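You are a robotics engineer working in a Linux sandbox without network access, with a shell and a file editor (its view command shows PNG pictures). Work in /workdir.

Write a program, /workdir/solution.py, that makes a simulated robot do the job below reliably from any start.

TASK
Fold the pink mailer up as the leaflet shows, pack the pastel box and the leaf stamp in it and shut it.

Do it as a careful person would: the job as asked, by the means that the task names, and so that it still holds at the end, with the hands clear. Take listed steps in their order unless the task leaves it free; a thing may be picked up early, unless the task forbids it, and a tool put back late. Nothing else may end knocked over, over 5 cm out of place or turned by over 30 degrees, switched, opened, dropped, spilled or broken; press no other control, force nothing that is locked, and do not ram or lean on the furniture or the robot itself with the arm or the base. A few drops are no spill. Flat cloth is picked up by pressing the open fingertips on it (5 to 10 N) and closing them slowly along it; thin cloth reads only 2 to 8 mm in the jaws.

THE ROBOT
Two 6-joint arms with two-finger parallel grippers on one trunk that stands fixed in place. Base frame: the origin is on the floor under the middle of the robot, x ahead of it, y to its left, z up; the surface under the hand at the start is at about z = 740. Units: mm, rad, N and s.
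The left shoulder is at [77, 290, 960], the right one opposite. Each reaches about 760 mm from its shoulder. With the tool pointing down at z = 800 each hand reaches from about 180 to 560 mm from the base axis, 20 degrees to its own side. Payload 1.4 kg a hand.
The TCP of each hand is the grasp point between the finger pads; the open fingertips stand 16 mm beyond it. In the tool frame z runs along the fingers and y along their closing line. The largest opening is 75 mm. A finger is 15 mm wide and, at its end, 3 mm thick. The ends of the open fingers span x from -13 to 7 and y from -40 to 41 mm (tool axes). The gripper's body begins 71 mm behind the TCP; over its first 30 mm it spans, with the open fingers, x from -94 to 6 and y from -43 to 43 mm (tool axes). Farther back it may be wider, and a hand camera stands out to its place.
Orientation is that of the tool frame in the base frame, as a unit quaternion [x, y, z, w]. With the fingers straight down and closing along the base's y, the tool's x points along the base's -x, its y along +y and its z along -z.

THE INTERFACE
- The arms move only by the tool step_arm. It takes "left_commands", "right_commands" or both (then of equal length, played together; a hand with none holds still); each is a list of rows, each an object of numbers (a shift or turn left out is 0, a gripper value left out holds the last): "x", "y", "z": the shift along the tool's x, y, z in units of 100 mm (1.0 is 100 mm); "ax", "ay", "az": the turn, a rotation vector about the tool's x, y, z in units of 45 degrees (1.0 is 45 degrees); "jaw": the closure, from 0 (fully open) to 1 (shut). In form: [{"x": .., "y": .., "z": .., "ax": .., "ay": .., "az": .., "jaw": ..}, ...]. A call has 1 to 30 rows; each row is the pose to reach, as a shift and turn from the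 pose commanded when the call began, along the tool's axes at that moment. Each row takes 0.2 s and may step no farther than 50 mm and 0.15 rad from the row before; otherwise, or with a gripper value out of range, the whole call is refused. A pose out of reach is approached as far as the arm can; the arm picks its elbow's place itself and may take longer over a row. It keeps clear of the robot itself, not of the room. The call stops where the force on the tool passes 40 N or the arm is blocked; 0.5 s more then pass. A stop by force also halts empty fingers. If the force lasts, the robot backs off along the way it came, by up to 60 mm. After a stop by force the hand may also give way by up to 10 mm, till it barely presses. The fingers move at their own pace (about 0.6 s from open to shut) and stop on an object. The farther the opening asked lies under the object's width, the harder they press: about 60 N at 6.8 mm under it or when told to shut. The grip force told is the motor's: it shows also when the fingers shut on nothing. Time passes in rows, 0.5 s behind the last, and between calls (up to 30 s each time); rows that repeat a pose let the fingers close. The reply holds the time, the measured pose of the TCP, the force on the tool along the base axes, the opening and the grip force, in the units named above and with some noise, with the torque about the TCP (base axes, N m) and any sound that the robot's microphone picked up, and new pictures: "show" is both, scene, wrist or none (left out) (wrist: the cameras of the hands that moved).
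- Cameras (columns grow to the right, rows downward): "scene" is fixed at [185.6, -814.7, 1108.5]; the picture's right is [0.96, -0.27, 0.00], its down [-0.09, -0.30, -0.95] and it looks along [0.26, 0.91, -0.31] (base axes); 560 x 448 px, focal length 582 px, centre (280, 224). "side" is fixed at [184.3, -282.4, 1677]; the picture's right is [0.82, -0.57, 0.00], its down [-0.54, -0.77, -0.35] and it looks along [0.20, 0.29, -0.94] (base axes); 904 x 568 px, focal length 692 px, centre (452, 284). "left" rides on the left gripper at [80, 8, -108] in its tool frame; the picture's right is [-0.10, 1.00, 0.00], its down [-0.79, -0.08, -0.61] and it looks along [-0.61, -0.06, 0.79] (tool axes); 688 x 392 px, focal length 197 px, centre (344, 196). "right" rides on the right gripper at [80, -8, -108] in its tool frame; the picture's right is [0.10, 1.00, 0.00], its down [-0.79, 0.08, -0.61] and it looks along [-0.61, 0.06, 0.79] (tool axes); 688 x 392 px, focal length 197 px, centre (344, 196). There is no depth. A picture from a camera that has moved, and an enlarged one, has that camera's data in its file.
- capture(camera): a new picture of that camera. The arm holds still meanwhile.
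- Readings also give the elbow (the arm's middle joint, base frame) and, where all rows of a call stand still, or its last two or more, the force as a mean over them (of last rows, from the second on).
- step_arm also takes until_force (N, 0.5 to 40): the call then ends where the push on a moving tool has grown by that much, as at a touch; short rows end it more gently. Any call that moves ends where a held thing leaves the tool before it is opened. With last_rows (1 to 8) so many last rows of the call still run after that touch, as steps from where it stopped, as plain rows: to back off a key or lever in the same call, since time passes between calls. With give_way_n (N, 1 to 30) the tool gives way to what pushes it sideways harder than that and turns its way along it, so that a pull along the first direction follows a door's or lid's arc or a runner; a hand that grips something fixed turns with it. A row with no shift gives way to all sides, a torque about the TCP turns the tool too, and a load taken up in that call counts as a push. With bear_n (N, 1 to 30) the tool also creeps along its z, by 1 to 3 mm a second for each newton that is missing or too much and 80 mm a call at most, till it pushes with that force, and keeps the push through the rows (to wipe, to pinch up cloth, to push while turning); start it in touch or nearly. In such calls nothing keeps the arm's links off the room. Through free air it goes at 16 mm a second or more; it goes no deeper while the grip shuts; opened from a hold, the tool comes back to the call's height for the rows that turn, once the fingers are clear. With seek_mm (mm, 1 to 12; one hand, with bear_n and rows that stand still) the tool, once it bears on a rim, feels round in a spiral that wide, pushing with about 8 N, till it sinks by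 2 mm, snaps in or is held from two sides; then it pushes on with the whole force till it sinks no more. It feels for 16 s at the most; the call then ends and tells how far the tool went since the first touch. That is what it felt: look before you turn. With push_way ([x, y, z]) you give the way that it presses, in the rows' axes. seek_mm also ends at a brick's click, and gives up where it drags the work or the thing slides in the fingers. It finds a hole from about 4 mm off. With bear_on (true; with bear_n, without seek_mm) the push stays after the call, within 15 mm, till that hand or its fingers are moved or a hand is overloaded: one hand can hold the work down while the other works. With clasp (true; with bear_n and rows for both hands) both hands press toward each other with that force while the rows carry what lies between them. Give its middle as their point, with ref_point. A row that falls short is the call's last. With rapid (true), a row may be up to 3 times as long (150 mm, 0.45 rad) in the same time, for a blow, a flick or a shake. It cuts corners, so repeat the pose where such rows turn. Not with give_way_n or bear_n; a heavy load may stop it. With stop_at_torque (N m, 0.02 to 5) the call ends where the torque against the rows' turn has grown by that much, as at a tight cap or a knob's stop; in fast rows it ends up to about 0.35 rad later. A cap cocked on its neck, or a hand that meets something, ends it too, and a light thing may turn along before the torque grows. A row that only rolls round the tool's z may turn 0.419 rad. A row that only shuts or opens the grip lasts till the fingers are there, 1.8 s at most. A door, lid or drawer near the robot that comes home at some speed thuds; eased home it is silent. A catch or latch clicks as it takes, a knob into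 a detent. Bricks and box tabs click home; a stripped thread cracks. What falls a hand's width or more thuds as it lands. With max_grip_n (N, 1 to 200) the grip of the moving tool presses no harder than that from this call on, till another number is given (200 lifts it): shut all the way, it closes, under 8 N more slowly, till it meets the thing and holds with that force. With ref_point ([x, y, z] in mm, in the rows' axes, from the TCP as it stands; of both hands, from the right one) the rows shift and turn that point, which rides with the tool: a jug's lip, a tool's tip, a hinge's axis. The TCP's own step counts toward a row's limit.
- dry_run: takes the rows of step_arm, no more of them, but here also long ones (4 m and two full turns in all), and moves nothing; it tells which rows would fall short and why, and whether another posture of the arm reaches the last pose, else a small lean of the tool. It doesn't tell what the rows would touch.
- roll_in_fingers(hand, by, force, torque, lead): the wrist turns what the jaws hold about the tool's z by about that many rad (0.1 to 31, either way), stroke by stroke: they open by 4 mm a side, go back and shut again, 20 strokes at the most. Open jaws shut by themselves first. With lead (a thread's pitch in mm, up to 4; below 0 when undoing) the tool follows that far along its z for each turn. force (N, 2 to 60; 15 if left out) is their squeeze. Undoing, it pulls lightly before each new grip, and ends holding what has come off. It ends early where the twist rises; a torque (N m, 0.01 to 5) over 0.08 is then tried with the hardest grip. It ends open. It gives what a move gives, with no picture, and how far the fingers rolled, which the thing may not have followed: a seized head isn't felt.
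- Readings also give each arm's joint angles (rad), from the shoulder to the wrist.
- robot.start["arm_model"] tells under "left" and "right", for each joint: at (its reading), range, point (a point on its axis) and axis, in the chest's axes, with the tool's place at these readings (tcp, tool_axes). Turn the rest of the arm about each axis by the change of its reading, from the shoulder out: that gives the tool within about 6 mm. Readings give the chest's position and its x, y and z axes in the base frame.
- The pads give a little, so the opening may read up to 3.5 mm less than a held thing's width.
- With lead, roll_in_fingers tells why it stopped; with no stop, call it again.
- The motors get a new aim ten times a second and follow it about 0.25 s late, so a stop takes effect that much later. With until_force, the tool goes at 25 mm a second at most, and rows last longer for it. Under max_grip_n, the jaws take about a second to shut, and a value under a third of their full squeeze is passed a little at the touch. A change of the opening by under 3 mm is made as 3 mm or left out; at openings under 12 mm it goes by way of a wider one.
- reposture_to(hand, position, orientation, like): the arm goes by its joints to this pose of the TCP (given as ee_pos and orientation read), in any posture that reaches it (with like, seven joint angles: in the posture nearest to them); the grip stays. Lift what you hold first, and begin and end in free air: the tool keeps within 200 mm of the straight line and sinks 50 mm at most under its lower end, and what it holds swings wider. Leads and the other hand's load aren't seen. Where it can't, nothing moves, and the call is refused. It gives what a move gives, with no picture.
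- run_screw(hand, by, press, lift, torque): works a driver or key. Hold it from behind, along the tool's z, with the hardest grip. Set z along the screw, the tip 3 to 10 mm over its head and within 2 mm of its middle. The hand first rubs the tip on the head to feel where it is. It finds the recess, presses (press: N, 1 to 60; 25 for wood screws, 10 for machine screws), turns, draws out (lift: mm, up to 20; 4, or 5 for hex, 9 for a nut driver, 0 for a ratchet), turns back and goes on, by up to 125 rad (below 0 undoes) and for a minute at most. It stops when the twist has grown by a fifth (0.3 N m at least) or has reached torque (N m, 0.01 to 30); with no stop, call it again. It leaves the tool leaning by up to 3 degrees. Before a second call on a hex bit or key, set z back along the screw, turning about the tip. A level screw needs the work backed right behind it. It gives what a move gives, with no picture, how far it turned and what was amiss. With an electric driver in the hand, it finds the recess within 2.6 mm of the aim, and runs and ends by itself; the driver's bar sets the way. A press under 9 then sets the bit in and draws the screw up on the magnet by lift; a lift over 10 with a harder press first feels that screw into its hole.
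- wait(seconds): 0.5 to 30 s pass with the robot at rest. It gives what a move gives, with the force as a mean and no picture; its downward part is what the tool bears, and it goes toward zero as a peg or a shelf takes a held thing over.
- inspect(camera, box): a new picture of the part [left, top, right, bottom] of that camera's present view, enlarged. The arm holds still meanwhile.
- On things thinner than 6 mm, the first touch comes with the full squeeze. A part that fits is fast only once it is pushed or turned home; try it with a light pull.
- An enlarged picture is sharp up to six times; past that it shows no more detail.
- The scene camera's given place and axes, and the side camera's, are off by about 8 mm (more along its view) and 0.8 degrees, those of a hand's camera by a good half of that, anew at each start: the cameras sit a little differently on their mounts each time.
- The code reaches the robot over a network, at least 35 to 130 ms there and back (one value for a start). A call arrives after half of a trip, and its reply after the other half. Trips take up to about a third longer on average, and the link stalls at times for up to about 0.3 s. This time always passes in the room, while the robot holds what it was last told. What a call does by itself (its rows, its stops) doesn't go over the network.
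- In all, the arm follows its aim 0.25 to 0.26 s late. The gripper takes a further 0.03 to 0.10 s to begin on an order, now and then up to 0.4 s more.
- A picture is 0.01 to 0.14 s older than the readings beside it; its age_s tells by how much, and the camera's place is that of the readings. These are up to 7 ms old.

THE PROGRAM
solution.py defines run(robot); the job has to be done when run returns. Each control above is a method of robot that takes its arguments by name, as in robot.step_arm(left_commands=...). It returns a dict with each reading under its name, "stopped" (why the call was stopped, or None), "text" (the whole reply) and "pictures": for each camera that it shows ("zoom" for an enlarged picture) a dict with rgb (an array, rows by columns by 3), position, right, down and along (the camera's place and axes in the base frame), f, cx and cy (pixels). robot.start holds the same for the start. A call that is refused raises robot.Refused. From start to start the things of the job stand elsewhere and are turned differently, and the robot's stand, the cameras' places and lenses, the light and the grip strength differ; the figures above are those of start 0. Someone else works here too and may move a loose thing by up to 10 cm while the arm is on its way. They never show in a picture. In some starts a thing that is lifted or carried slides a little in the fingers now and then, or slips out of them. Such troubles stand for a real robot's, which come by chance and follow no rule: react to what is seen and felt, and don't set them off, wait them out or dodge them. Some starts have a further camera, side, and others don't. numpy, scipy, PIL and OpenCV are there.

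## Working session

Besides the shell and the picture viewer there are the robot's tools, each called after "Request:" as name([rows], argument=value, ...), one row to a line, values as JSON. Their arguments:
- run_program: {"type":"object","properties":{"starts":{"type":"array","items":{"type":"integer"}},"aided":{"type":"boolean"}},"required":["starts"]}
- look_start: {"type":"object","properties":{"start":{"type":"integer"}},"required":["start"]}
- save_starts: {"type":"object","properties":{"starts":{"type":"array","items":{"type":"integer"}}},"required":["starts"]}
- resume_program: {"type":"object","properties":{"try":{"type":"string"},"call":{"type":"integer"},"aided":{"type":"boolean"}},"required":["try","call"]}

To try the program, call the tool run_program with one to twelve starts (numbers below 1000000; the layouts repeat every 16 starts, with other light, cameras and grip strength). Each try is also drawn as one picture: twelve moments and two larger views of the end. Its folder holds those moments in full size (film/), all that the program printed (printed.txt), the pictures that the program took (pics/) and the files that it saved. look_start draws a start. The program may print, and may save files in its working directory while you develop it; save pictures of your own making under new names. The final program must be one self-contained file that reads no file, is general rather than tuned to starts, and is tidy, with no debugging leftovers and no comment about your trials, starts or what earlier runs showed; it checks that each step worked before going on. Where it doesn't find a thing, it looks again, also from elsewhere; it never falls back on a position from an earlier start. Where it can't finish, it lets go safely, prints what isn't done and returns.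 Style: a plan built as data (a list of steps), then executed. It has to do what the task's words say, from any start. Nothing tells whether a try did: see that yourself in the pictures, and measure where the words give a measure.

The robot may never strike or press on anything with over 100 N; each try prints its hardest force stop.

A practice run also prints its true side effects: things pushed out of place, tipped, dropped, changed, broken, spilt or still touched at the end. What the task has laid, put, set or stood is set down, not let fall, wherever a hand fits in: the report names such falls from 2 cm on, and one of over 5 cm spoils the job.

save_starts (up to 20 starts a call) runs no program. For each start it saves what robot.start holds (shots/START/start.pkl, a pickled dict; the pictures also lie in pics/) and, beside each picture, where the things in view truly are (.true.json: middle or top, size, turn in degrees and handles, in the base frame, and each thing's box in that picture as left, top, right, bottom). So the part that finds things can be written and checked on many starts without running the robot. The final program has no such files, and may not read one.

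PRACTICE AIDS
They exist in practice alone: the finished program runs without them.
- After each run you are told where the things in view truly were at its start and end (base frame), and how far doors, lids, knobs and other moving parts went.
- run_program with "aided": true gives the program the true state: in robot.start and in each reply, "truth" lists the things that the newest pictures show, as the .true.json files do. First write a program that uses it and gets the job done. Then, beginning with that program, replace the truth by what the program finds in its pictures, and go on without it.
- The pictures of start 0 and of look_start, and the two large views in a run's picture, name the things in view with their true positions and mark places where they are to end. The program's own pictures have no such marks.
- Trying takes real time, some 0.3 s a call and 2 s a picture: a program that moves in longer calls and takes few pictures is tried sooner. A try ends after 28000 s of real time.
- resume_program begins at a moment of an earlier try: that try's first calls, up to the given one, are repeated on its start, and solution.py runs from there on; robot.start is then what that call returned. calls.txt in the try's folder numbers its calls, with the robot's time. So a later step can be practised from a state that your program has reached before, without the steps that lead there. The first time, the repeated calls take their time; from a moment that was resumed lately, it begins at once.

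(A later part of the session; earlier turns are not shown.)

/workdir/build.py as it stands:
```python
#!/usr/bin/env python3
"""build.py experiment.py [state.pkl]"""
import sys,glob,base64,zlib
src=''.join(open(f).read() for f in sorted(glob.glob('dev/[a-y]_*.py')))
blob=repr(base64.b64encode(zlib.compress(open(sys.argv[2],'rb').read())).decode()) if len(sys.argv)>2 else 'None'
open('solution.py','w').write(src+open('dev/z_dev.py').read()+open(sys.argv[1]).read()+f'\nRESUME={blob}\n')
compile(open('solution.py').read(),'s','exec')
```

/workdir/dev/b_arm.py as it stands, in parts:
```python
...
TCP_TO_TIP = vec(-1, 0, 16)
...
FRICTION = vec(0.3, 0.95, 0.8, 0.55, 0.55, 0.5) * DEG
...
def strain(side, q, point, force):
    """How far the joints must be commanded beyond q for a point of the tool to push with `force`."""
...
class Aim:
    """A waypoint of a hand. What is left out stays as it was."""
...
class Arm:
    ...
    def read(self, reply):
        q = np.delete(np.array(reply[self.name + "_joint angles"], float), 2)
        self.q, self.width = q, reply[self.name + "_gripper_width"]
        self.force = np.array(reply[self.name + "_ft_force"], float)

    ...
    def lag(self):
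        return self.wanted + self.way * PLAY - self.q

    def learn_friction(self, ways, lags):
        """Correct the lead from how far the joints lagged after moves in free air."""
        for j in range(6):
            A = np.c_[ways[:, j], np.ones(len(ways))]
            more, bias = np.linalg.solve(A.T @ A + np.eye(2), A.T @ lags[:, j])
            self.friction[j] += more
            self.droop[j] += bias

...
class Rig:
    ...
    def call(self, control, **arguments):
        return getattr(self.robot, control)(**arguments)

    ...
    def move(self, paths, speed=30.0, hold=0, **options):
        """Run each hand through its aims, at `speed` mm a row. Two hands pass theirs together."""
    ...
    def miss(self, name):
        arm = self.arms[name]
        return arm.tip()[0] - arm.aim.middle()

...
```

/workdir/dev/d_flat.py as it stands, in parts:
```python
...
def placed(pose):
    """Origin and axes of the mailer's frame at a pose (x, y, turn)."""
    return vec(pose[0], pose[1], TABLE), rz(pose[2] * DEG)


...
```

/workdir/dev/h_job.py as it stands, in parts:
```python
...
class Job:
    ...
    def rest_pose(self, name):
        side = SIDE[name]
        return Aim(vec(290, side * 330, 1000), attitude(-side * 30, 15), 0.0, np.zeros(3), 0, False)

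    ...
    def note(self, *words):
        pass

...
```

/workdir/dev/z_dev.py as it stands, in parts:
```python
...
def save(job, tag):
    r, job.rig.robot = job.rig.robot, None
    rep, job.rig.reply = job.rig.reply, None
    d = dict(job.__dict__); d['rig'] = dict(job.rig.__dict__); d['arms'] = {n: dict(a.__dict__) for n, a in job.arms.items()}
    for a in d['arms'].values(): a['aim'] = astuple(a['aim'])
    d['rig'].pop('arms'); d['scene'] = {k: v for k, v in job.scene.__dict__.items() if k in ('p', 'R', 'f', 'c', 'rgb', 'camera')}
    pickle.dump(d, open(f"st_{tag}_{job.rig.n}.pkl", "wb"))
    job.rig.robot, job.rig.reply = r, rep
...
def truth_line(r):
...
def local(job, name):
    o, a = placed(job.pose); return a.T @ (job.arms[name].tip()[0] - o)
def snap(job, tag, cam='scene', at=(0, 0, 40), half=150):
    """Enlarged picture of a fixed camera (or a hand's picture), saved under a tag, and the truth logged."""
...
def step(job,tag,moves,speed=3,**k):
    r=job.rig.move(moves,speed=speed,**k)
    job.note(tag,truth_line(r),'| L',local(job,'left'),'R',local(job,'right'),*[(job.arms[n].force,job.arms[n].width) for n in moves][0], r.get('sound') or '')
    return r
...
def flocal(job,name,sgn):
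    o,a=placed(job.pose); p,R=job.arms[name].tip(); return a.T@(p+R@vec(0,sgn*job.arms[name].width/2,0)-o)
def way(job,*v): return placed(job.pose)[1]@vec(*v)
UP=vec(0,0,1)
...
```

```bash
cd /workdir; cat > ex/17.py <<'EOF'
def experiment(job):
    g=job.rig; at=job.at; T=job.turned; W=lambda *v: way(job,*v); h='right'; v=-40; arm=job.arms[h]
    job.pose=job.pose+vec(-2,1,0)
    g.move({'left':[Aim(push=np.zeros(3)),Aim(at(20,80,80)),job.rest_pose('left')]})
    pin=at(-45,v,3)
    g.move({h:[Aim(at(-45,v,70),T(90,0,0),75,finger=-1),Aim(pin+UP*6)]})
    for k in range(5):
        step(job,'down',{h:[Aim(pin,T(90,3,0)),Aim(push=-UP*10)]},speed=6)
        step(job,'shut',{h:Aim(gap=69,shut=True)},hold=6,max_grip_n=7); job.note(flocal(job,h,-1))
        step(job,'lean',{h:[Aim(push=-UP*16),Aim(pin,T(90,-20,0),arm.width)]},speed=6,max_grip_n=12); job.note(flocal(job,h,-1))
        if arm.width>10: step(job,'lean',{h:Aim(pin,T(90,-42,0),arm.width)},speed=6); job.note(flocal(job,h,-1))
        else: step(job,'lean',{h:Aim(pin,T(90,-35,0),arm.width)},speed=6,max_grip_n=40); job.note(flocal(job,h,-1))
        w=arm.width
        step(job,'open',{h:[Aim(gap=75,shut=False),Aim(push=np.zeros(3)),Aim(pin+UP*4+W(3,0,0),T(90,0,0),75)]},speed=8,max_grip_n=200)
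        save(job,f'c{k}')
        if w<10: break
    r=g.call('wait',seconds=10); job.note('wait',truth_line(r))
    save(job,'up')
EOF
./build.py ex/17.py runs/023_start3/st_pre_67.pkl; python3 tools/dry.py
```

```text
dry ok 95
```

Request:
resume_program(try="023_start3", call=67, aided=true)

```text
start 3: the program ran to its end; ended at 172 s after 18 calls; force stops 0; side effects: none; picture: runs/029_start3/film.png
truly, at the start (base frame, mm): pink mailer middle [375.0, -65.0, 741.0], turned -95.0 degrees; pastel box middle [371.0, 290.0, 749.0], turned -29.0 degrees; pink mailer inside top [379.0, -66.0, 743.0], turned -95.0 degrees; leaf stamp middle [412.0, -328.0, 749.0], turned -77.0 degrees; pink mailer right wall top middle [363.0, -218.0, 741.0], turned to -0.0 degrees (shut 90.0, open 0.0); pink mailer right outer wall middle [365.0, -184.0, 741.0], turned to -0.0 degrees (shut 90.0, open 0.0); pink mailer right inner wall middle [360.0, -251.0, 741.0], turned to -0.0 degrees (shut 90.0, open 0.0); pink mailer right front ear middle [286.0, -166.0, 741.0], turned to -0.0 degrees (shut 90.0, open 0.0); pink mailer left front ear middle [303.0, 48.0, 741.0], turned to -0.0 degrees (shut 90.0, open 0.0); pink mailer left inner wall middle [389.0, 120.0, 741.0], turned to -0.0 degrees (shut 90.0, open 0.0); pink mailer left wall top middle [387.0, 87.0, 741.0], turned to -0.0 degrees (shut 90.0, open 0.0); pink mailer left outer wall middle [384.0, 53.0, 741.0], turned to -0.0 degrees (shut 90.0, open 0.0); pink mailer right back ear middle [447.0, -179.0, 741.0], turned to 0.0 degrees (shut 90.0, open 0.0); pink mailer front wall middle [293.0, -59.0, 741.0], turned to 0.0 degrees (shut 90.0, open 0.0); pink mailer left back ear middle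 [463.0, 35.0, 741.0], turned to 0.0 degrees (shut 90.0, open 0.0); pink mailer back wall middle [457.0, -72.0, 741.0], turned to -0.0 degrees (shut 90.0, open 0.0)
truly, at the end (base frame, mm): pink mailer middle [372.0, -63.0, 742.0], turned -94.0 degrees; pastel box middle [371.0, 290.0, 749.0], turned -29.0 degrees; pink mailer inside top [376.0, -63.0, 743.0], turned -94.0 degrees; leaf stamp middle [412.0, -328.0, 749.0], turned -77.0 degrees; pink mailer front wall middle [308.0, -59.0, 769.0], turned to 63.5 degrees (shut 90.0, open 0.0); pink mailer right front ear middle [301.0, -166.0, 768.0], turned to 0.1 degrees (shut 90.0, open 0.0); pink mailer right outer wall middle [364.0, -182.0, 742.0], turned to 0.1 degrees (shut 90.0, open 0.0); pink mailer right wall top middle [362.0, -216.0, 742.0], turned to -0.0 degrees (shut 90.0, open 0.0); pink mailer left front ear middle [315.0, 49.0, 768.0], turned to 0.0 degrees (shut 90.0, open 0.0); pink mailer right inner wall middle [360.0, -248.0, 742.0], turned to -0.0 degrees (shut 90.0, open 0.0); pink mailer back wall middle [454.0, -69.0, 742.0], turned to -0.0 degrees (shut 90.0, open 0.0); pink mailer right back ear middle [445.0, -176.0, 742.0], turned to 0.2 degrees (shut 90.0, open 0.0); pink mailer left outer wall middle [380.0, 56.0, 742.0], turned to 0.2 degrees (shut 90.0, open 0.0); pink mailer left wall top middle [383.0, 89.0, 742.0], turned to 0.0 degrees (shut 90.0, open 0.0); pink mailer left back ear middle [460.0, 39.0, 742.0], turned to 0.0 degrees (shut 90.0, open 0.0); pink mailer left inner wall middle [385.0, 122.0, 742.0], turned to 0.0 degrees (shut 90.0, open 0.0)
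truly, parts that move: pink mailer right wall top turns from 90 (shut) to 0 (open) degrees: -0 at the start, -0 to -0 on the way, -0 at the end; pink mailer right outer wall turns from 90 (shut) to 0 (open) degrees: -0 at the start, -0 to 0.2 on the way, 0.1 at the end; pink mailer right inner wall turns from 90 (shut) to 0 (open) degrees: -0 at the start, -0 to -0 on the way, -0 at the end; pink mailer right front ear turns from 90 (shut) to 0 (open) degrees: -0 at the start, -0 to 0.1 on the way, 0.1 at the end; pink mailer left front ear turns from 90 (shut) to 0 (open) degrees: -0 at the start, -0 to -0 on the way, 0 at the end; pink mailer left inner wall turns from 90 (shut) to 0 (open) degrees: -0 at the start, -0 to -0 on the way, 0 at the end; pink mailer left wall top turns from 90 (shut) to 0 (open) degrees: -0 at the start, -0 to -0 on the way, 0 at the end; pink mailer left outer wall turns from 90 (shut) to 0 (open) degrees: -0 at the start, -0 to 0.2 on the way, 0.2 at the end
```

```bash
cd /workdir; cut -c1-220 runs/029_start3/log.txt | sed 's/| L \[[^]]*\]//'
```

```text
[70] down M373,-64,742 -5 t0 F=10.0  R [-84.2 -41.1   0.9] [ 2.2 -0.1 13. ] 74.6 
[71] shut M372,-64,742 -5 t0 F=10.0  R [-83.9 -41.7  -0.1] [-3.7 -0.2 10.6] 60.8 
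[71] [-53.5 -41.6   0.9]
[72] lean M372,-64,741 -5 t0 F=33.9  R [-81.7 -41.5  12.6] [-3.5 -0.8 16. ] 57.0 
[72] [-55.2 -41.5   2.1]
[73] lean M372,-64,741 -5 t0 F=55.9  R [-73.1 -41.   21.9] [-7.3 -1.2 15.2] 56.6 
[73] [-52.5 -41.    2.5]
[74] open M375,-64,742 -4 t0 F=23.7  R [-78.8 -40.3   6.4] [ 4.2  4.2 -2. ] 74.9 
[75] down M375,-64,742 -4 t0 F=23.7  R [-83.6 -38.7   1. ] [5.1 2.4 8.1] 74.6 
[76] shut M373,-64,742 -5 t0 F=23.7  R [-81.3 -39.    0.2] [-1.8 -2.3 10. ] 54.7 
[76] [-54.  -38.8   1.3]
[77] lean M373,-64,741 -5 t0 F=48.5  R [-77.7 -38.5  11.4] [-4.2 -1.1 16.7] 52.5 
[77] [-53.2 -38.3   1.9]
[78] lean M373,-64,741 -5 t0 F=71.5  R [-69.3 -38.6  20.2] [-5.2 -0.6 16.1] 50.9 
[78] [-50.7 -38.4   2.8]
[79] open M374,-65,742 -4 t0 F=33.9  R [-79.7 -39.2   6.8] [ 4.   3.2 -1.6] 74.9 
[80] down M374,-65,742 -4 t0 F=33.9  R [-83.6 -39.3   0.7] [5.  1.6 8.4] 74.6 
[81] shut M370,-64,741 -4 t0 F=36.3  R [-79.6 -39.8  -0.2] [-3.3 -1.1  9.6] 46.7 
[81] [-56.3 -39.7   0.8]
[82] lean M367,-63,741 -4 t0 F=101.7  R [-60.9 -38.1   2.8] [-2.6 -0.5 11.4] 7.0 
[82] [-57.6 -38.1   1.7]
[83] lean M371,-62,741 -4 t0 F=122.4  R [-51.5 -37.6   1.7] [-9.1 -0.8 15.5] 2.6 
[83] [-50.4 -37.6   1. ]
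[84] open M372,-63,742 -4 t0 F=63.5  R [-78.7 -39.5   7.1] [ 3.8  2.6 -1.8] 74.9 
[85] wait M372,-63,742 -4 t0 F=63.5
```

```bash
cd /workdir; ls runs/029_start3
cat > ex/18.py <<'EOF'
def experiment(job):
    g=job.rig; at=job.at; T=job.turned; W=lambda *v: way(job,*v); h='right'; v=-40; arm=job.arms[h]
    pin=at(-49,v,3)
    step(job,'down',{h:[Aim(pin,T(90,3,0),50),Aim(push=-UP*10)]},speed=6)
    step(job,'shut',{h:[Aim(gap=30),Aim(gap=3,shut=True)]},hold=4,max_grip_n=30)
    step(job,'lean',{h:Aim(pin,T(90,-35,0))},speed=6)
    r=g.call('wait',seconds=25); job.note('wait',truth_line(r))
    step(job,'open',{h:[Aim(gap=60,shut=False),Aim(push=np.zeros(3)),Aim(pin+UP*4+W(3,0,0),T(90,0,0),75)]},speed=8,max_grip_n=200)
    v=-65
    step(job,'up',{h:[Aim(at(-45,v,80)),Aim(at(-100,v,80),T(90,0,10),0,finger=0),Aim(at(-100,v,40))]},speed=20)
    g.move({'left':[Aim(at(70,50,60),T(-90,10,-30),66),Aim(at(70,50,10))]})
    step(job,'hold',{'left':[Aim(at(70,50,5),T(-90,0,-30)),Aim(push=W(0,0,-20))]},speed=6)
    def face(a,r=48,k=1):
        c,s=math.cos(a*DEG),math.sin(a*DEG)
        return Aim(at(-51.6-r*c-4*s,v,1.5+r*s-4*c),push=W(s,0,c)*k*(0.41*a+9)*12/r*min(1,max(0,(a-60)/60)))
    for a in (90,120,150,170,178):
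        step(job,f'a{a}',{h:[face(a-14),face(a)]},speed=6)
    step(job,'back',{h:[face(150,k=.6),face(120,k=.3),face(90,k=0),face(60,k=0)]},speed=8)
    snap(job,'end')
    save(job,'up')
EOF
./build.py ex/18.py runs/029_start3/st_c2_84.pkl; python3 tools/dry.py
```

```text
calls.txt
film
film.png
log.txt
printed.txt
solution.py
st_c0_74.pkl
st_c1_79.pkl
st_c2_84.pkl
st_up_85.pkl
dry ok 99
```

Request:
resume_program(try="029_start3", call=84, aided=true)

```text
start 3: the program ran to its end; ended at 218 s after 15 calls; force stops 0; side effects: swap box is still touched; swap box front is still touched; swap box back is still touched; picture: runs/030_start3/film.png
truly, at the start (base frame, mm): pink mailer middle [375.0, -65.0, 741.0], turned -95.0 degrees; pastel box middle [371.0, 290.0, 749.0], turned -29.0 degrees; pink mailer inside top [379.0, -66.0, 743.0], turned -95.0 degrees; leaf stamp middle [412.0, -328.0, 749.0], turned -77.0 degrees; pink mailer right wall top middle [363.0, -218.0, 741.0], turned to -0.0 degrees (shut 90.0, open 0.0); pink mailer right outer wall middle [365.0, -184.0, 741.0], turned to -0.0 degrees (shut 90.0, open 0.0); pink mailer right inner wall middle [360.0, -251.0, 741.0], turned to -0.0 degrees (shut 90.0, open 0.0); pink mailer right front ear middle [286.0, -166.0, 741.0], turned to -0.0 degrees (shut 90.0, open 0.0); pink mailer left front ear middle [303.0, 48.0, 741.0], turned to -0.0 degrees (shut 90.0, open 0.0); pink mailer left inner wall middle [389.0, 120.0, 741.0], turned to -0.0 degrees (shut 90.0, open 0.0); pink mailer left wall top middle [387.0, 87.0, 741.0], turned to -0.0 degrees (shut 90.0, open 0.0); pink mailer left outer wall middle [384.0, 53.0, 741.0], turned to -0.0 degrees (shut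 90.0, open 0.0); pink mailer right back ear middle [447.0, -179.0, 741.0], turned to 0.0 degrees (shut 90.0, open 0.0); pink mailer front wall middle [293.0, -59.0, 741.0], turned to 0.0 degrees (shut 90.0, open 0.0); pink mailer left back ear middle [463.0, 35.0, 741.0], turned to 0.0 degrees (shut 90.0, open 0.0); pink mailer back wall middle [457.0, -72.0, 741.0], turned to -0.0 degrees (shut 90.0, open 0.0)
truly, at the end (base frame, mm): pink mailer middle [378.0, -63.0, 741.0], turned -95.0 degrees; pastel box middle [371.0, 290.0, 749.0], turned -29.0 degrees; pink mailer inside top [382.0, -63.0, 743.0], turned -95.0 degrees; leaf stamp middle [412.0, -328.0, 749.0], turned -77.0 degrees; pink mailer right front ear middle [300.0, -164.0, 764.0], turned to 0.1 degrees (shut 90.0, open 0.0); pink mailer left back ear middle [468.0, 38.0, 742.0], turned to 0.3 degrees (shut 90.0, open 0.0); pink mailer back wall middle [460.0, -70.0, 741.0], turned to -0.0 degrees (shut 90.0, open 0.0); pink mailer front wall middle [309.0, -57.0, 765.0], turned to 51.9 degrees (shut 90.0, open 0.0); pink mailer left outer wall middle [388.0, 56.0, 742.0], turned to 0.4 degrees (shut 90.0, open 0.0); pink mailer left lid wing middle [549.0, 22.0, 742.0], turned to 0.5 degrees (shut 90.0, open 0.0); pink mailer right outer wall middle [368.0, -181.0, 742.0], turned to 0.5 degrees (shut 90.0, open 0.0); pink mailer lid middle [540.0, -76.0, 742.0], turned to 0.1 degrees (shut 90.0, open 0.0); pink mailer left wall top middle [391.0, 90.0, 742.0], turned to -0.0 degrees (shut 90.0, open 0.0); pink mailer right wall top middle [366.0, -215.0, 742.0], turned to -0.0 degrees (shut 90.0, open 0.0); pink mailer left front ear middle [318.0, 50.0, 764.0], turned to 0.0 degrees (shut 90.0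, open 0.0); pink mailer left inner wall middle [394.0, 122.0, 742.0], turned to 0.0 degrees (shut 90.0, open 0.0)
truly, parts that move: pink mailer right wall top turns from 90 (shut) to 0 (open) degrees: -0 at the start, -0 to -0 on the way, -0 at the end; pink mailer right outer wall turns from 90 (shut) to 0 (open) degrees: -0 at the start, -0 to 0.9 on the way, 0.5 at the end; pink mailer right inner wall turns from 90 (shut) to 0 (open) degrees: -0 at the start, -0 to -0 on the way, -0 at the end; pink mailer right front ear turns from 90 (shut) to 0 (open) degrees: -0 at the start, -0 to 0.1 on the way, 0.1 at the end; pink mailer left front ear turns from 90 (shut) to 0 (open) degrees: -0 at the start, -0 to -0 on the way, 0 at the end; pink mailer left inner wall turns from 90 (shut) to 0 (open) degrees: -0 at the start, -0 to -0 on the way, 0 at the end; pink mailer left wall top turns from 90 (shut) to 0 (open) degrees: -0 at the start, -0 to -0 on the way, -0 at the end; pink mailer left outer wall turns from 90 (shut) to 0 (open) degrees: -0 at the start, -0 to 0.8 on the way, 0.4 at the end
```

```bash
cd /workdir; cut -c1-220 runs/030_start3/log.txt | sed 's/| L \[[^]]*\]//'
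```

```text
[85] down M371,-63,742 -4 t0 F=63.0  R [-76.3 -38.8   0.4] [ 1.2  1.8 11.4] 49.9 
[86] shut M366,-63,741 -4 t0 F=88.5  R [-59.1 -39.3   1.2] [-3.4 -0.8 11.7] 2.2 
[87] lean M379,-62,747 -4 t7 B=6.6 F=113.1 lo=0.8 ro=0.9  R [-45.5 -37.2  13.5] [-10.2  -4.3  15.3] 2.6 
[88] wait M380,-62,742 -5 t0 F=119.7 lo=0.8 ro=0.9
[89] open M378,-63,742 -5 t0 F=68.5 lo=0.5 ro=0.5  R [-83.5 -40.3   7.2] [ 4.   2.4 -2.3] 74.9 
[90] up M378,-63,742 -5 t0 F=68.5 lo=0.5 ro=0.5  R [-99.7 -65.8  39.1] [-0.9  0.2  1.9] 0.0 
[92] hold M378,-63,741 -5 t0 F=68.5 lo=0.5 ro=0.5  R [-100.4  -66.4   38.7] [ 0.3 -1.8 20.9] 65.9 
[93] a90 M378,-63,742 -5 t0 F=104.6 lo=0.5 ro=0.5  R [-35.5 -61.4  52.8] [-2.6 -0.2 -0.5] 0.0 
[94] a120 M378,-63,741 -5 t0 F=69.3 lo=0.5 ro=0.5  R [ 42.8 -53.1  58.9] [-4.7 -1.3  0.5] 0.0 
[95] a150 M378,-63,741 -5 t0 F=69.3 ro=0.5  R [ 42.1 -49.6  46.8] [-7.3 -6.2 16.6] 0.0 
[96] a170 M378,-63,741 -5 t0 F=69.3 ro=0.5  R [ 34.8 -44.1  38.5] [ -9.3 -10.   27.3] 0.0 
[97] a178 M378,-63,742 -5 t0 F=69.3 lw=0.5 ro=0.5  R [ 31.5 -40.6  36.1] [-10.6 -14.6  32.2] 0.0 
[98] back M378,-63,741 -5 t0 F=51.9 lw=0.5 ro=0.5  R [-74.4 -64.6  42.1] [ 3.7  2.2 -1.1] 0.0 
[99] end M378,-63,741 -5 t0 F=51.9 lw=0.5 ro=0.5  R [-74.4 -64.6  42.1]
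```

```bash
cd /workdir; python3 - <<'EOF'
s=open('dev/b_arm.py').read()
s=s.replace('''    def learn_friction(self''','''    def felt(self):
        """The force that the working finger exerts, from how far the joints are held back."""
        point = TCP_TO_TIP + vec(0, self.aim.finger * self.aim.gap / 2, 0)
        give = np.array([strain(self.side, self.q, point, e) for e in np.eye(3)]).T
        return self.aim.push + np.linalg.lstsq(give / FRICTION[:, None],
                                               (self.lag() + self.trim) / FRICTION, rcond=None)[0]

    def learn_friction(self''')
open('dev/b_arm.py','w').write(s)
s=open('dev/z_dev.py').read()
s=s.replace('''    job.note(tag,truth_line(r),'| L',local(job,'left'),'R',local(job,'right'),*[(job.arms[n].force,job.arms[n].width) for n in moves][0], r.get('sound') or '')''',
'''    A=placed(job.pose)[1]; w=[]
    for n in moves:
        a=job.arms[n]; w+=['|',n[0].upper(),flocal(job,n,a.aim.finger),'miss',A.T@job.rig.miss(n),'f',A.T@a.felt(),'w',a.width]
    job.note(tag,truth_line(r),*w, r.get('sound') or '')''')
open('dev/z_dev.py','w').write(s)
EOF
cat > ex/18.py <<'EOF'
def experiment(job):
    g=job.rig; at=job.at; T=job.turned; W=lambda *v: way(job,*v); h='right'; v=-65; arm=job.arms[h]
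    job.pose=job.pose+vec(-1,1,0.5)
    step(job,'up',{h:[Aim(at(-45,v,80)),Aim(at(-100,v,80),T(90,0,10),0,finger=0),Aim(at(-100,v,40))]},speed=20)
    g.move({'left':[Aim(at(80,60,60),T(-90,10,-30),66),Aim(at(80,60,10))]})
    step(job,'hold',{'left':[Aim(at(80,60,5),T(-90,0,-30)),Aim(push=W(0,0,-20))]},speed=6)
    save(job,'hold')
    def face(a,r=40,k=1):
        c,s=math.cos(a*DEG),math.sin(a*DEG)
        return Aim(at(-51.6-r*c-4*s,v,1.5+r*s-4*c),push=W(s,0,c)*k*np.clip((a-60)/60,0,1)*4)
    for a in (75,90,105,120,135,150,165,178):
        step(job,f'a{a}',{h:[face(a)]},speed=4)
    step(job,'back',{h:[face(150,k=.6),face(120,k=.3),face(90,k=0),face(60,k=0)]},speed=8)
    snap(job,'end')
    save(job,'up')
EOF
./build.py ex/18.py runs/029_start3/st_c2_84.pkl; python3 tools/dry.py
```

```text
dry ok 97
```

Request:
resume_program(try="029_start3", call=84, aided=true)

```text
start 3: the program ran to its end; ended at 184 s after 13 calls; force stops 0; side effects: swap box is still touched; swap box lid is still touched; picture: runs/031_start3/film.png
truly, at the start (base frame, mm): pink mailer middle [375.0, -65.0, 741.0], turned -95.0 degrees; pastel box middle [371.0, 290.0, 749.0], turned -29.0 degrees; pink mailer inside top [379.0, -66.0, 743.0], turned -95.0 degrees; leaf stamp middle [412.0, -328.0, 749.0], turned -77.0 degrees; pink mailer right wall top middle [363.0, -218.0, 741.0], turned to -0.0 degrees (shut 90.0, open 0.0); pink mailer right outer wall middle [365.0, -184.0, 741.0], turned to -0.0 degrees (shut 90.0, open 0.0); pink mailer right inner wall middle [360.0, -251.0, 741.0], turned to -0.0 degrees (shut 90.0, open 0.0); pink mailer right front ear middle [286.0, -166.0, 741.0], turned to -0.0 degrees (shut 90.0, open 0.0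); pink mailer left front ear middle [303.0, 48.0, 741.0], turned to -0.0 degrees (shut 90.0, open 0.0); pink mailer left inner wall middle [389.0, 120.0, 741.0], turned to -0.0 degrees (shut 90.0, open 0.0); pink mailer left wall top middle [387.0, 87.0, 741.0], turned to -0.0 degrees (shut 90.0, open 0.0); pink mailer left outer wall middle [384.0, 53.0, 741.0], turned to -0.0 degrees (shut 90.0, open 0.0); pink mailer right back ear middle [447.0, -179.0, 741.0], turned to 0.0 degrees (shut 90.0, open 0.0); pink mailer front wall middle [293.0, -59.0, 741.0], turned to 0.0 degrees (shut 90.0, open 0.0); pink mailer left back ear middle [463.0, 35.0, 741.0], turned to 0.0 degrees (shut 90.0, open 0.0); pink mailer back wall middle [457.0, -72.0, 741.0], turned to -0.0 degrees (shut 90.0, open 0.0)
truly, at the end (base frame, mm): pink mailer middle [372.0, -63.0, 742.0], turned -94.0 degrees; pastel box middle [371.0, 290.0, 749.0], turned -29.0 degrees; pink mailer inside top [376.0, -63.0, 743.0], turned -94.0 degrees; leaf stamp middle [412.0, -328.0, 749.0], turned -77.0 degrees; pink mailer left back ear middle [460.0, 39.0, 742.0], turned to 0.2 degrees (shut 90.0, open 0.0); pink mailer right front ear middle [306.0, -166.0, 770.0], turned to -8.4 degrees (shut 90.0, open 0.0); pink mailer back wall middle [454.0, -69.0, 741.0], turned to -0.1 degrees (shut 90.0, open 0.0); pink mailer front wall middle [316.0, -59.0, 771.0], turned to 80.9 degrees (shut 90.0, open 0.0); pink mailer left lid wing middle [541.0, 25.0, 742.0], turned to 0.4 degrees (shut 90.0, open 0.0); pink mailer left outer wall middle [381.0, 56.0, 742.0], turned to 0.1 degrees (shut 90.0, open 0.0); pink mailer right outer wall middle [364.0, -182.0, 742.0], turned to 0.0 degrees (shut 90.0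, open 0.0); pink mailer lid middle [535.0, -74.0, 741.0], turned to 0.1 degrees (shut 90.0, open 0.0); pink mailer left wall top middle [383.0, 89.0, 742.0], turned to 0.0 degrees (shut 90.0, open 0.0); pink mailer right wall top middle [362.0, -216.0, 742.0], turned to -0.0 degrees (shut 90.0, open 0.0); pink mailer left inner wall middle [385.0, 122.0, 742.0], turned to 0.0 degrees (shut 90.0, open 0.0); pink mailer left front ear middle [321.0, 48.0, 770.0], turned to -8.4 degrees (shut 90.0, open 0.0)
truly, parts that move: pink mailer right wall top turns from 90 (shut) to 0 (open) degrees: -0 at the start, -0 to -0 on the way, -0 at the end; pink mailer right outer wall turns from 90 (shut) to 0 (open) degrees: -0 at the start, -0 to 0.1 on the way, 0 at the end; pink mailer right inner wall turns from 90 (shut) to 0 (open) degrees: -0 at the start, -0 to -0 on the way, -0 at the end; pink mailer right front ear turns from 90 (shut) to 0 (open) degrees: -0 at the start, -23 to 0.1 on the way, -8.4 at the end; pink mailer left front ear turns from 90 (shut) to 0 (open) degrees: -0 at the start, -23 to -0 on the way, -8.4 at the end; pink mailer left inner wall turns from 90 (shut) to 0 (open) degrees: -0 at the start, -0 to -0 on the way, 0 at the end; pink mailer left wall top turns from 90 (shut) to 0 (open) degrees: -0 at the start, -0 to -0 on the way, 0 at the end; pink mailer left outer wall turns from 90 (shut) to 0 (open) degrees: -0 at the start, -0 to 0.2 on the way, 0.1 at the end
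```

```bash
cd /workdir; cut -c1-220 runs/031_start3/log.txt
```

```text
[85] up M372,-63,742 -4 t0 F=63.5 | R [-99.8 -65.6  39.4] miss [ 0.2 -0.6 -0.6] f [-0.3 -0.1  0.9] w 0.0 
[87] hold M372,-63,742 -4 t0 F=63.5 | L [76.2 60.4  1.7] miss [-3.8  0.4 -3.3] f [  0.6  -0.1 -19.1] w 65.9 
[88] a75 M372,-63,742 -4 t0 F=80.2 | R [-68.2 -65.3  40.6] miss [-2.4 -0.3  1.5] f [ 1.8  0.3 -2.1] w 0.0 
[89] a90 M372,-63,742 -4 t0 F=94.1 | R [-52.8 -65.5  41.7] miss [ 2.8 -0.5  0.2] f [1.8 0.2 0.1] w 0.0 
[90] a105 M372,-63,742 -4 t0 F=103.3 | R [-43.3 -65.3  41.5] miss [ 1.8 -0.3  0.4] f [ 2.8  0.2 -1. ] w 0.0 
[91] a120 M372,-63,742 -4 t0 F=117.9 | R [-33.9 -65.8  37.2] miss [ 1.2 -0.8 -0.9] f [ 3.4  0.3 -1.8] w 0.0 
[92] a135 M372,-63,742 -4 t0 F=133.5 | R [-25.1 -65.6  31.7] miss [ 1.1 -0.6 -0.9] f [ 2.7  0.1 -2. ] w 0.0 
[93] a150 M372,-63,741 -4 t0 F=137.0 lfe=-4.1 rfe=-4.1 | R [-23.2 -65.5  29.4] miss [-4.2 -0.5  4.4] f [ 2.9  0.2 -7. ] w 0.0 
[94] a165 M372,-63,741 -4 t0 F=141.6 lfe=-13.6 rfe=-13.6 | R [-21.5 -65.2  26.5] miss [-7.5 -0.2 10.8] f [  3.5   0.6 -12.7] w 0.0 
[95] a178 M372,-63,741 -4 t0 F=145.4 lfe=-23.0 rfe=-23.0 | R [-20.7 -65.1  23.7] miss [-9.  -0.1 16.8] f [  3.7   1.  -17.5] w 0.0 
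[96] back M372,-63,742 -4 t0 F=80.9 lfe=-8.4 rfe=-8.4 | R [-75.4 -64.8  34.3] miss [-0.4  0.2  0.1] f [ 0.1 -0.  -0.4] w 0.0 
[97] end M372,-63,742 -4 t0 F=80.9 lfe=-8.4 rfe=-8.4 | L [76.5 60.3  2.1] R [-75.4 -64.8  34.3]
```

```bash
cd /workdir
cat > ex/19.py <<'EOF'
def experiment(job):
    g=job.rig; at=job.at; T=job.turned; W=lambda *v: way(job,*v); h='right'; v=-65; arm=job.arms[h]
    def face(a,r=40,k=1):
        c,s=math.cos(a*DEG),math.sin(a*DEG)
        return Aim(at(-51.6-r*c-4*s,v,1.5+r*s-4*c),push=W(s,0,c)*k*np.clip((a-60)/60,0,1)*4)
    for t in (0,0,0,10,30,60,120):
        step(job,f'fold',{h:[face(a) for a in (75,90,105,120,135,143)]},speed=8)
        for k in range(-(-t//30)): r=g.call('wait',seconds=min(t,30))
        step(job,f'back {t}',{h:[face(120,k=.3),face(90,k=0),face(60,k=0)]},speed=12)
    r=g.call('wait',seconds=30); job.note('wait',truth_line(r))
    save(job,'up')
EOF
./build.py ex/19.py runs/031_start3/st_hold_87.pkl; python3 tools/dry.py
```

```text
dry ok 110
```

Request:
resume_program(try="031_start3", call=87, aided=true)

```text
start 3: the program ran to its end; ended at 458 s after 23 calls; force stops 0; side effects: swap box is still touched; swap box lid is still touched; picture: runs/032_start3/film.png
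truly, at the start (base frame, mm): pink mailer middle [375.0, -65.0, 741.0], turned -95.0 degrees; pastel box middle [371.0, 290.0, 749.0], turned -29.0 degrees; pink mailer inside top [379.0, -66.0, 743.0], turned -95.0 degrees; leaf stamp middle [412.0, -328.0, 749.0], turned -77.0 degrees; pink mailer right wall top middle [363.0, -218.0, 741.0], turned to -0.0 degrees (shut 90.0, open 0.0); pink mailer right outer wall middle [365.0, -184.0, 741.0], turned to -0.0 degrees (shut 90.0, open 0.0); pink mailer right inner wall middle [360.0, -251.0, 741.0], turned to -0.0 degrees (shut 90.0, open 0.0); pink mailer right front ear middle [286.0, -166.0, 741.0], turned to -0.0 degrees (shut 90.0, open 0.0); pink mailer left front ear middle [303.0, 48.0, 741.0], turned to -0.0 degrees (shut 90.0, open 0.0); pink mailer left inner wall middle [389.0, 120.0, 741.0], turned to -0.0 degrees (shut 90.0, open 0.0); pink mailer left wall top middle [387.0, 87.0, 741.0], turned to -0.0 degrees (shut 90.0, open 0.0); pink mailer left outer wall middle [384.0, 53.0, 741.0], turned to -0.0 degrees (shut 90.0, open 0.0); pink mailer right back ear middle [447.0, -179.0, 741.0], turned to 0.0 degrees (shut 90.0, open 0.0); pink mailer front wall middle [293.0, -59.0, 741.0], turned to 0.0 degrees (shut 90.0, open 0.0); pink mailer left back ear middle [463.0, 35.0, 741.0], turned to 0.0 degrees (shut 90.0, open 0.0); pink mailer back wall middle [457.0, -72.0, 741.0], turned to -0.0 degrees (shut 90.0, open 0.0)
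truly, at the end (base frame, mm): pink mailer middle [375.0, -64.0, 742.0], turned -93.0 degrees; pastel box middle [371.0, 290.0, 749.0], turned -29.0 degrees; pink mailer inside top [379.0, -64.0, 743.0], turned -93.0 degrees; leaf stamp middle [412.0, -328.0, 749.0], turned -77.0 degrees; pink mailer left back ear middle [462.0, 38.0, 742.0], turned to 0.4 degrees (shut 90.0, open 0.0); pink mailer right front ear middle [312.0, -168.0, 770.0], turned to -1.0 degrees (shut 90.0, open 0.0); pink mailer back wall middle [457.0, -69.0, 741.0], turned to -0.0 degrees (shut 90.0, open 0.0); pink mailer front wall middle [319.0, -61.0, 771.0], turned to 81.4 degrees (shut 90.0, open 0.0); pink mailer left lid wing middle [543.0, 25.0, 742.0], turned to 0.4 degrees (shut 90.0, open 0.0); pink mailer left outer wall middle [382.0, 55.0, 742.0], turned to 0.1 degrees (shut 90.0, open 0.0); pink mailer lid middle [537.0, -74.0, 741.0], turned to 0.1 degrees (shut 90.0, open 0.0); pink mailer right outer wall middle [368.0, -183.0, 742.0], turned to -0.0 degrees (shut 90.0, open 0.0); pink mailer left wall top middle [384.0, 89.0, 742.0], turned to -0.0 degrees (shut 90.0, open 0.0); pink mailer right wall top middle [366.0, -217.0, 742.0], turned to -0.0 degrees (shut 90.0, open 0.0); pink mailer left front ear middle [325.0, 47.0, 770.0], turned to -1.0 degrees (shut 90.0, open 0.0); pink mailer left inner wall middle [386.0, 121.0, 742.0], turned to -0.0 degrees (shut 90.0, open 0.0)
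truly, parts that move: pink mailer right wall top turns from 90 (shut) to 0 (open) degrees: -0 at the start, -0 to -0 on the way, -0 at the end; pink mailer right outer wall turns from 90 (shut) to 0 (open) degrees: -0 at the start, -0 to 0.1 on the way, -0 at the end; pink mailer right inner wall turns from 90 (shut) to 0 (open) degrees: -0 at the start, -0 to -0 on the way, -0 at the end; pink mailer right front ear turns from 90 (shut) to 0 (open) degrees: -0 at the start, -4.4 to 0.1 on the way, -1 at the end; pink mailer left front ear turns from 90 (shut) to 0 (open) degrees: -0 at the start, -4.4 to -0 on the way, -1 at the end; pink mailer left inner wall turns from 90 (shut) to 0 (open) degrees: -0 at the start, -0 to -0 on the way, -0 at the end; pink mailer left wall top turns from 90 (shut) to 0 (open) degrees: -0 at the start, -0 to -0 on the way, -0 at the end; pink mailer left outer wall turns from 90 (shut) to 0 (open) degrees: -0 at the start, -0 to 0.2 on the way, 0.1 at the end
```

```bash
cd /workdir; cut -c1-220 runs/032_start3/log.txt
```

```text
[88] fold M372,-63,742 -4 t0 F=135.3 lfe=-1.6 rfe=-1.5 | R [-24.1 -65.8  30.5] miss [-2.1 -0.8  1.7] f [ 2.7  0.1 -4.5] w 0.0 
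[89] back 0 M372,-63,742 -4 t0 F=73.6 lfe=-1.4 rfe=-1.4 | R [-75.5 -65.9  34.2] miss [-0.4 -0.9  0.1] f [ 0.1  0.1 -0. ] w 0.0 
[90] fold M372,-63,742 -4 t0 F=135.3 lfe=-1.7 rfe=-1.7 | R [-26.9 -66.2  27.7] miss [-4.8 -1.2 -1.1] f [ 2.9 -0.2 -2.5] w 0.0 
[91] back 0 M372,-63,742 -4 t0 F=72.9 lfe=-1.4 rfe=-1.4 | R [-75.9 -65.3  33.5] miss [-0.9 -0.3 -0.6] f [ 0.  -0.   0.2] w 0.0 
[92] fold M373,-63,742 -4 t0 F=135.1 lfe=-1.5 rfe=-1.5 | R [-27.7 -66.7  27.3] miss [-5.6 -1.7 -1.4] f [ 2.8 -0.1 -2.6] w 0.0 
[93] back 0 M373,-63,742 -4 t0 F=74.3 lfe=-1.4 rfe=-1.4 | R [-75.7 -64.8  34. ] miss [-0.7  0.2 -0.2] f [-0.1 -0.1 -0.1] w 0.0 
[94] fold M373,-63,742 -4 t0 F=135.3 lfe=-1.7 rfe=-1.7 | R [-25.7 -65.2  28.9] miss [-3.7 -0.2  0.1] f [ 2.9 -0.2 -3.5] w 0.0 
[96] back 10 M373,-63,742 -4 t0 F=80.4 lfe=-1.3 rfe=-1.3 | R [-75.6 -66.   34.9] miss [-0.5 -1.   0.7] f [ 0.1  0.1 -0.5] w 0.0 
[97] fold M373,-63,741 -4 t0 F=136.0 lfe=-2.4 rfe=-2.4 | R [-24.  -64.8  29.3] miss [-1.9  0.2  0.5] f [ 2.7 -0.1 -3.8] w 0.0 
[99] back 30 M373,-63,742 -4 t0 F=81.2 lfe=-1.1 rfe=-1.1 | R [-75.8 -65.3  34.5] miss [-0.7 -0.3  0.3] f [ 0.2 -0.  -0.1] w 0.0 
[100] fold M373,-64,742 -4 t0 F=135.9 lfe=-2.5 rfe=-2.5 | R [-22.7 -64.3  30.3] miss [-0.7  0.7  1.5] f [ 2.7 -0.1 -4.2] w 0.0 
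[103] back 60 M374,-64,742 -4 t0 F=81.5 lfe=-1.0 rfe=-1.0 | R [-75.9 -65.7  34.1] miss [-0.8 -0.7 -0. ] f [ 0.  -0.1  0.5] w 0.0 
[104] fold M374,-64,742 -4 t0 F=135.7 lfe=-2.2 rfe=-2.2 | R [-23.  -64.4  29.6] miss [-0.9  0.6  0.8] f [ 2.8 -0.  -4. ] w 0.0 
[109] back 120 M375,-64,742 -3 t0 F=81.5 lfe=-1.0 rfe=-1.0 | R [-75.  -65.9  34. ] miss [ 0.1 -0.9 -0.1] f [-0.2  0.1  0.3] w 0.0 
[110] wait M375,-64,742 -3 t0 F=81.4 lfe=-1.0 rfe=-1.0
```

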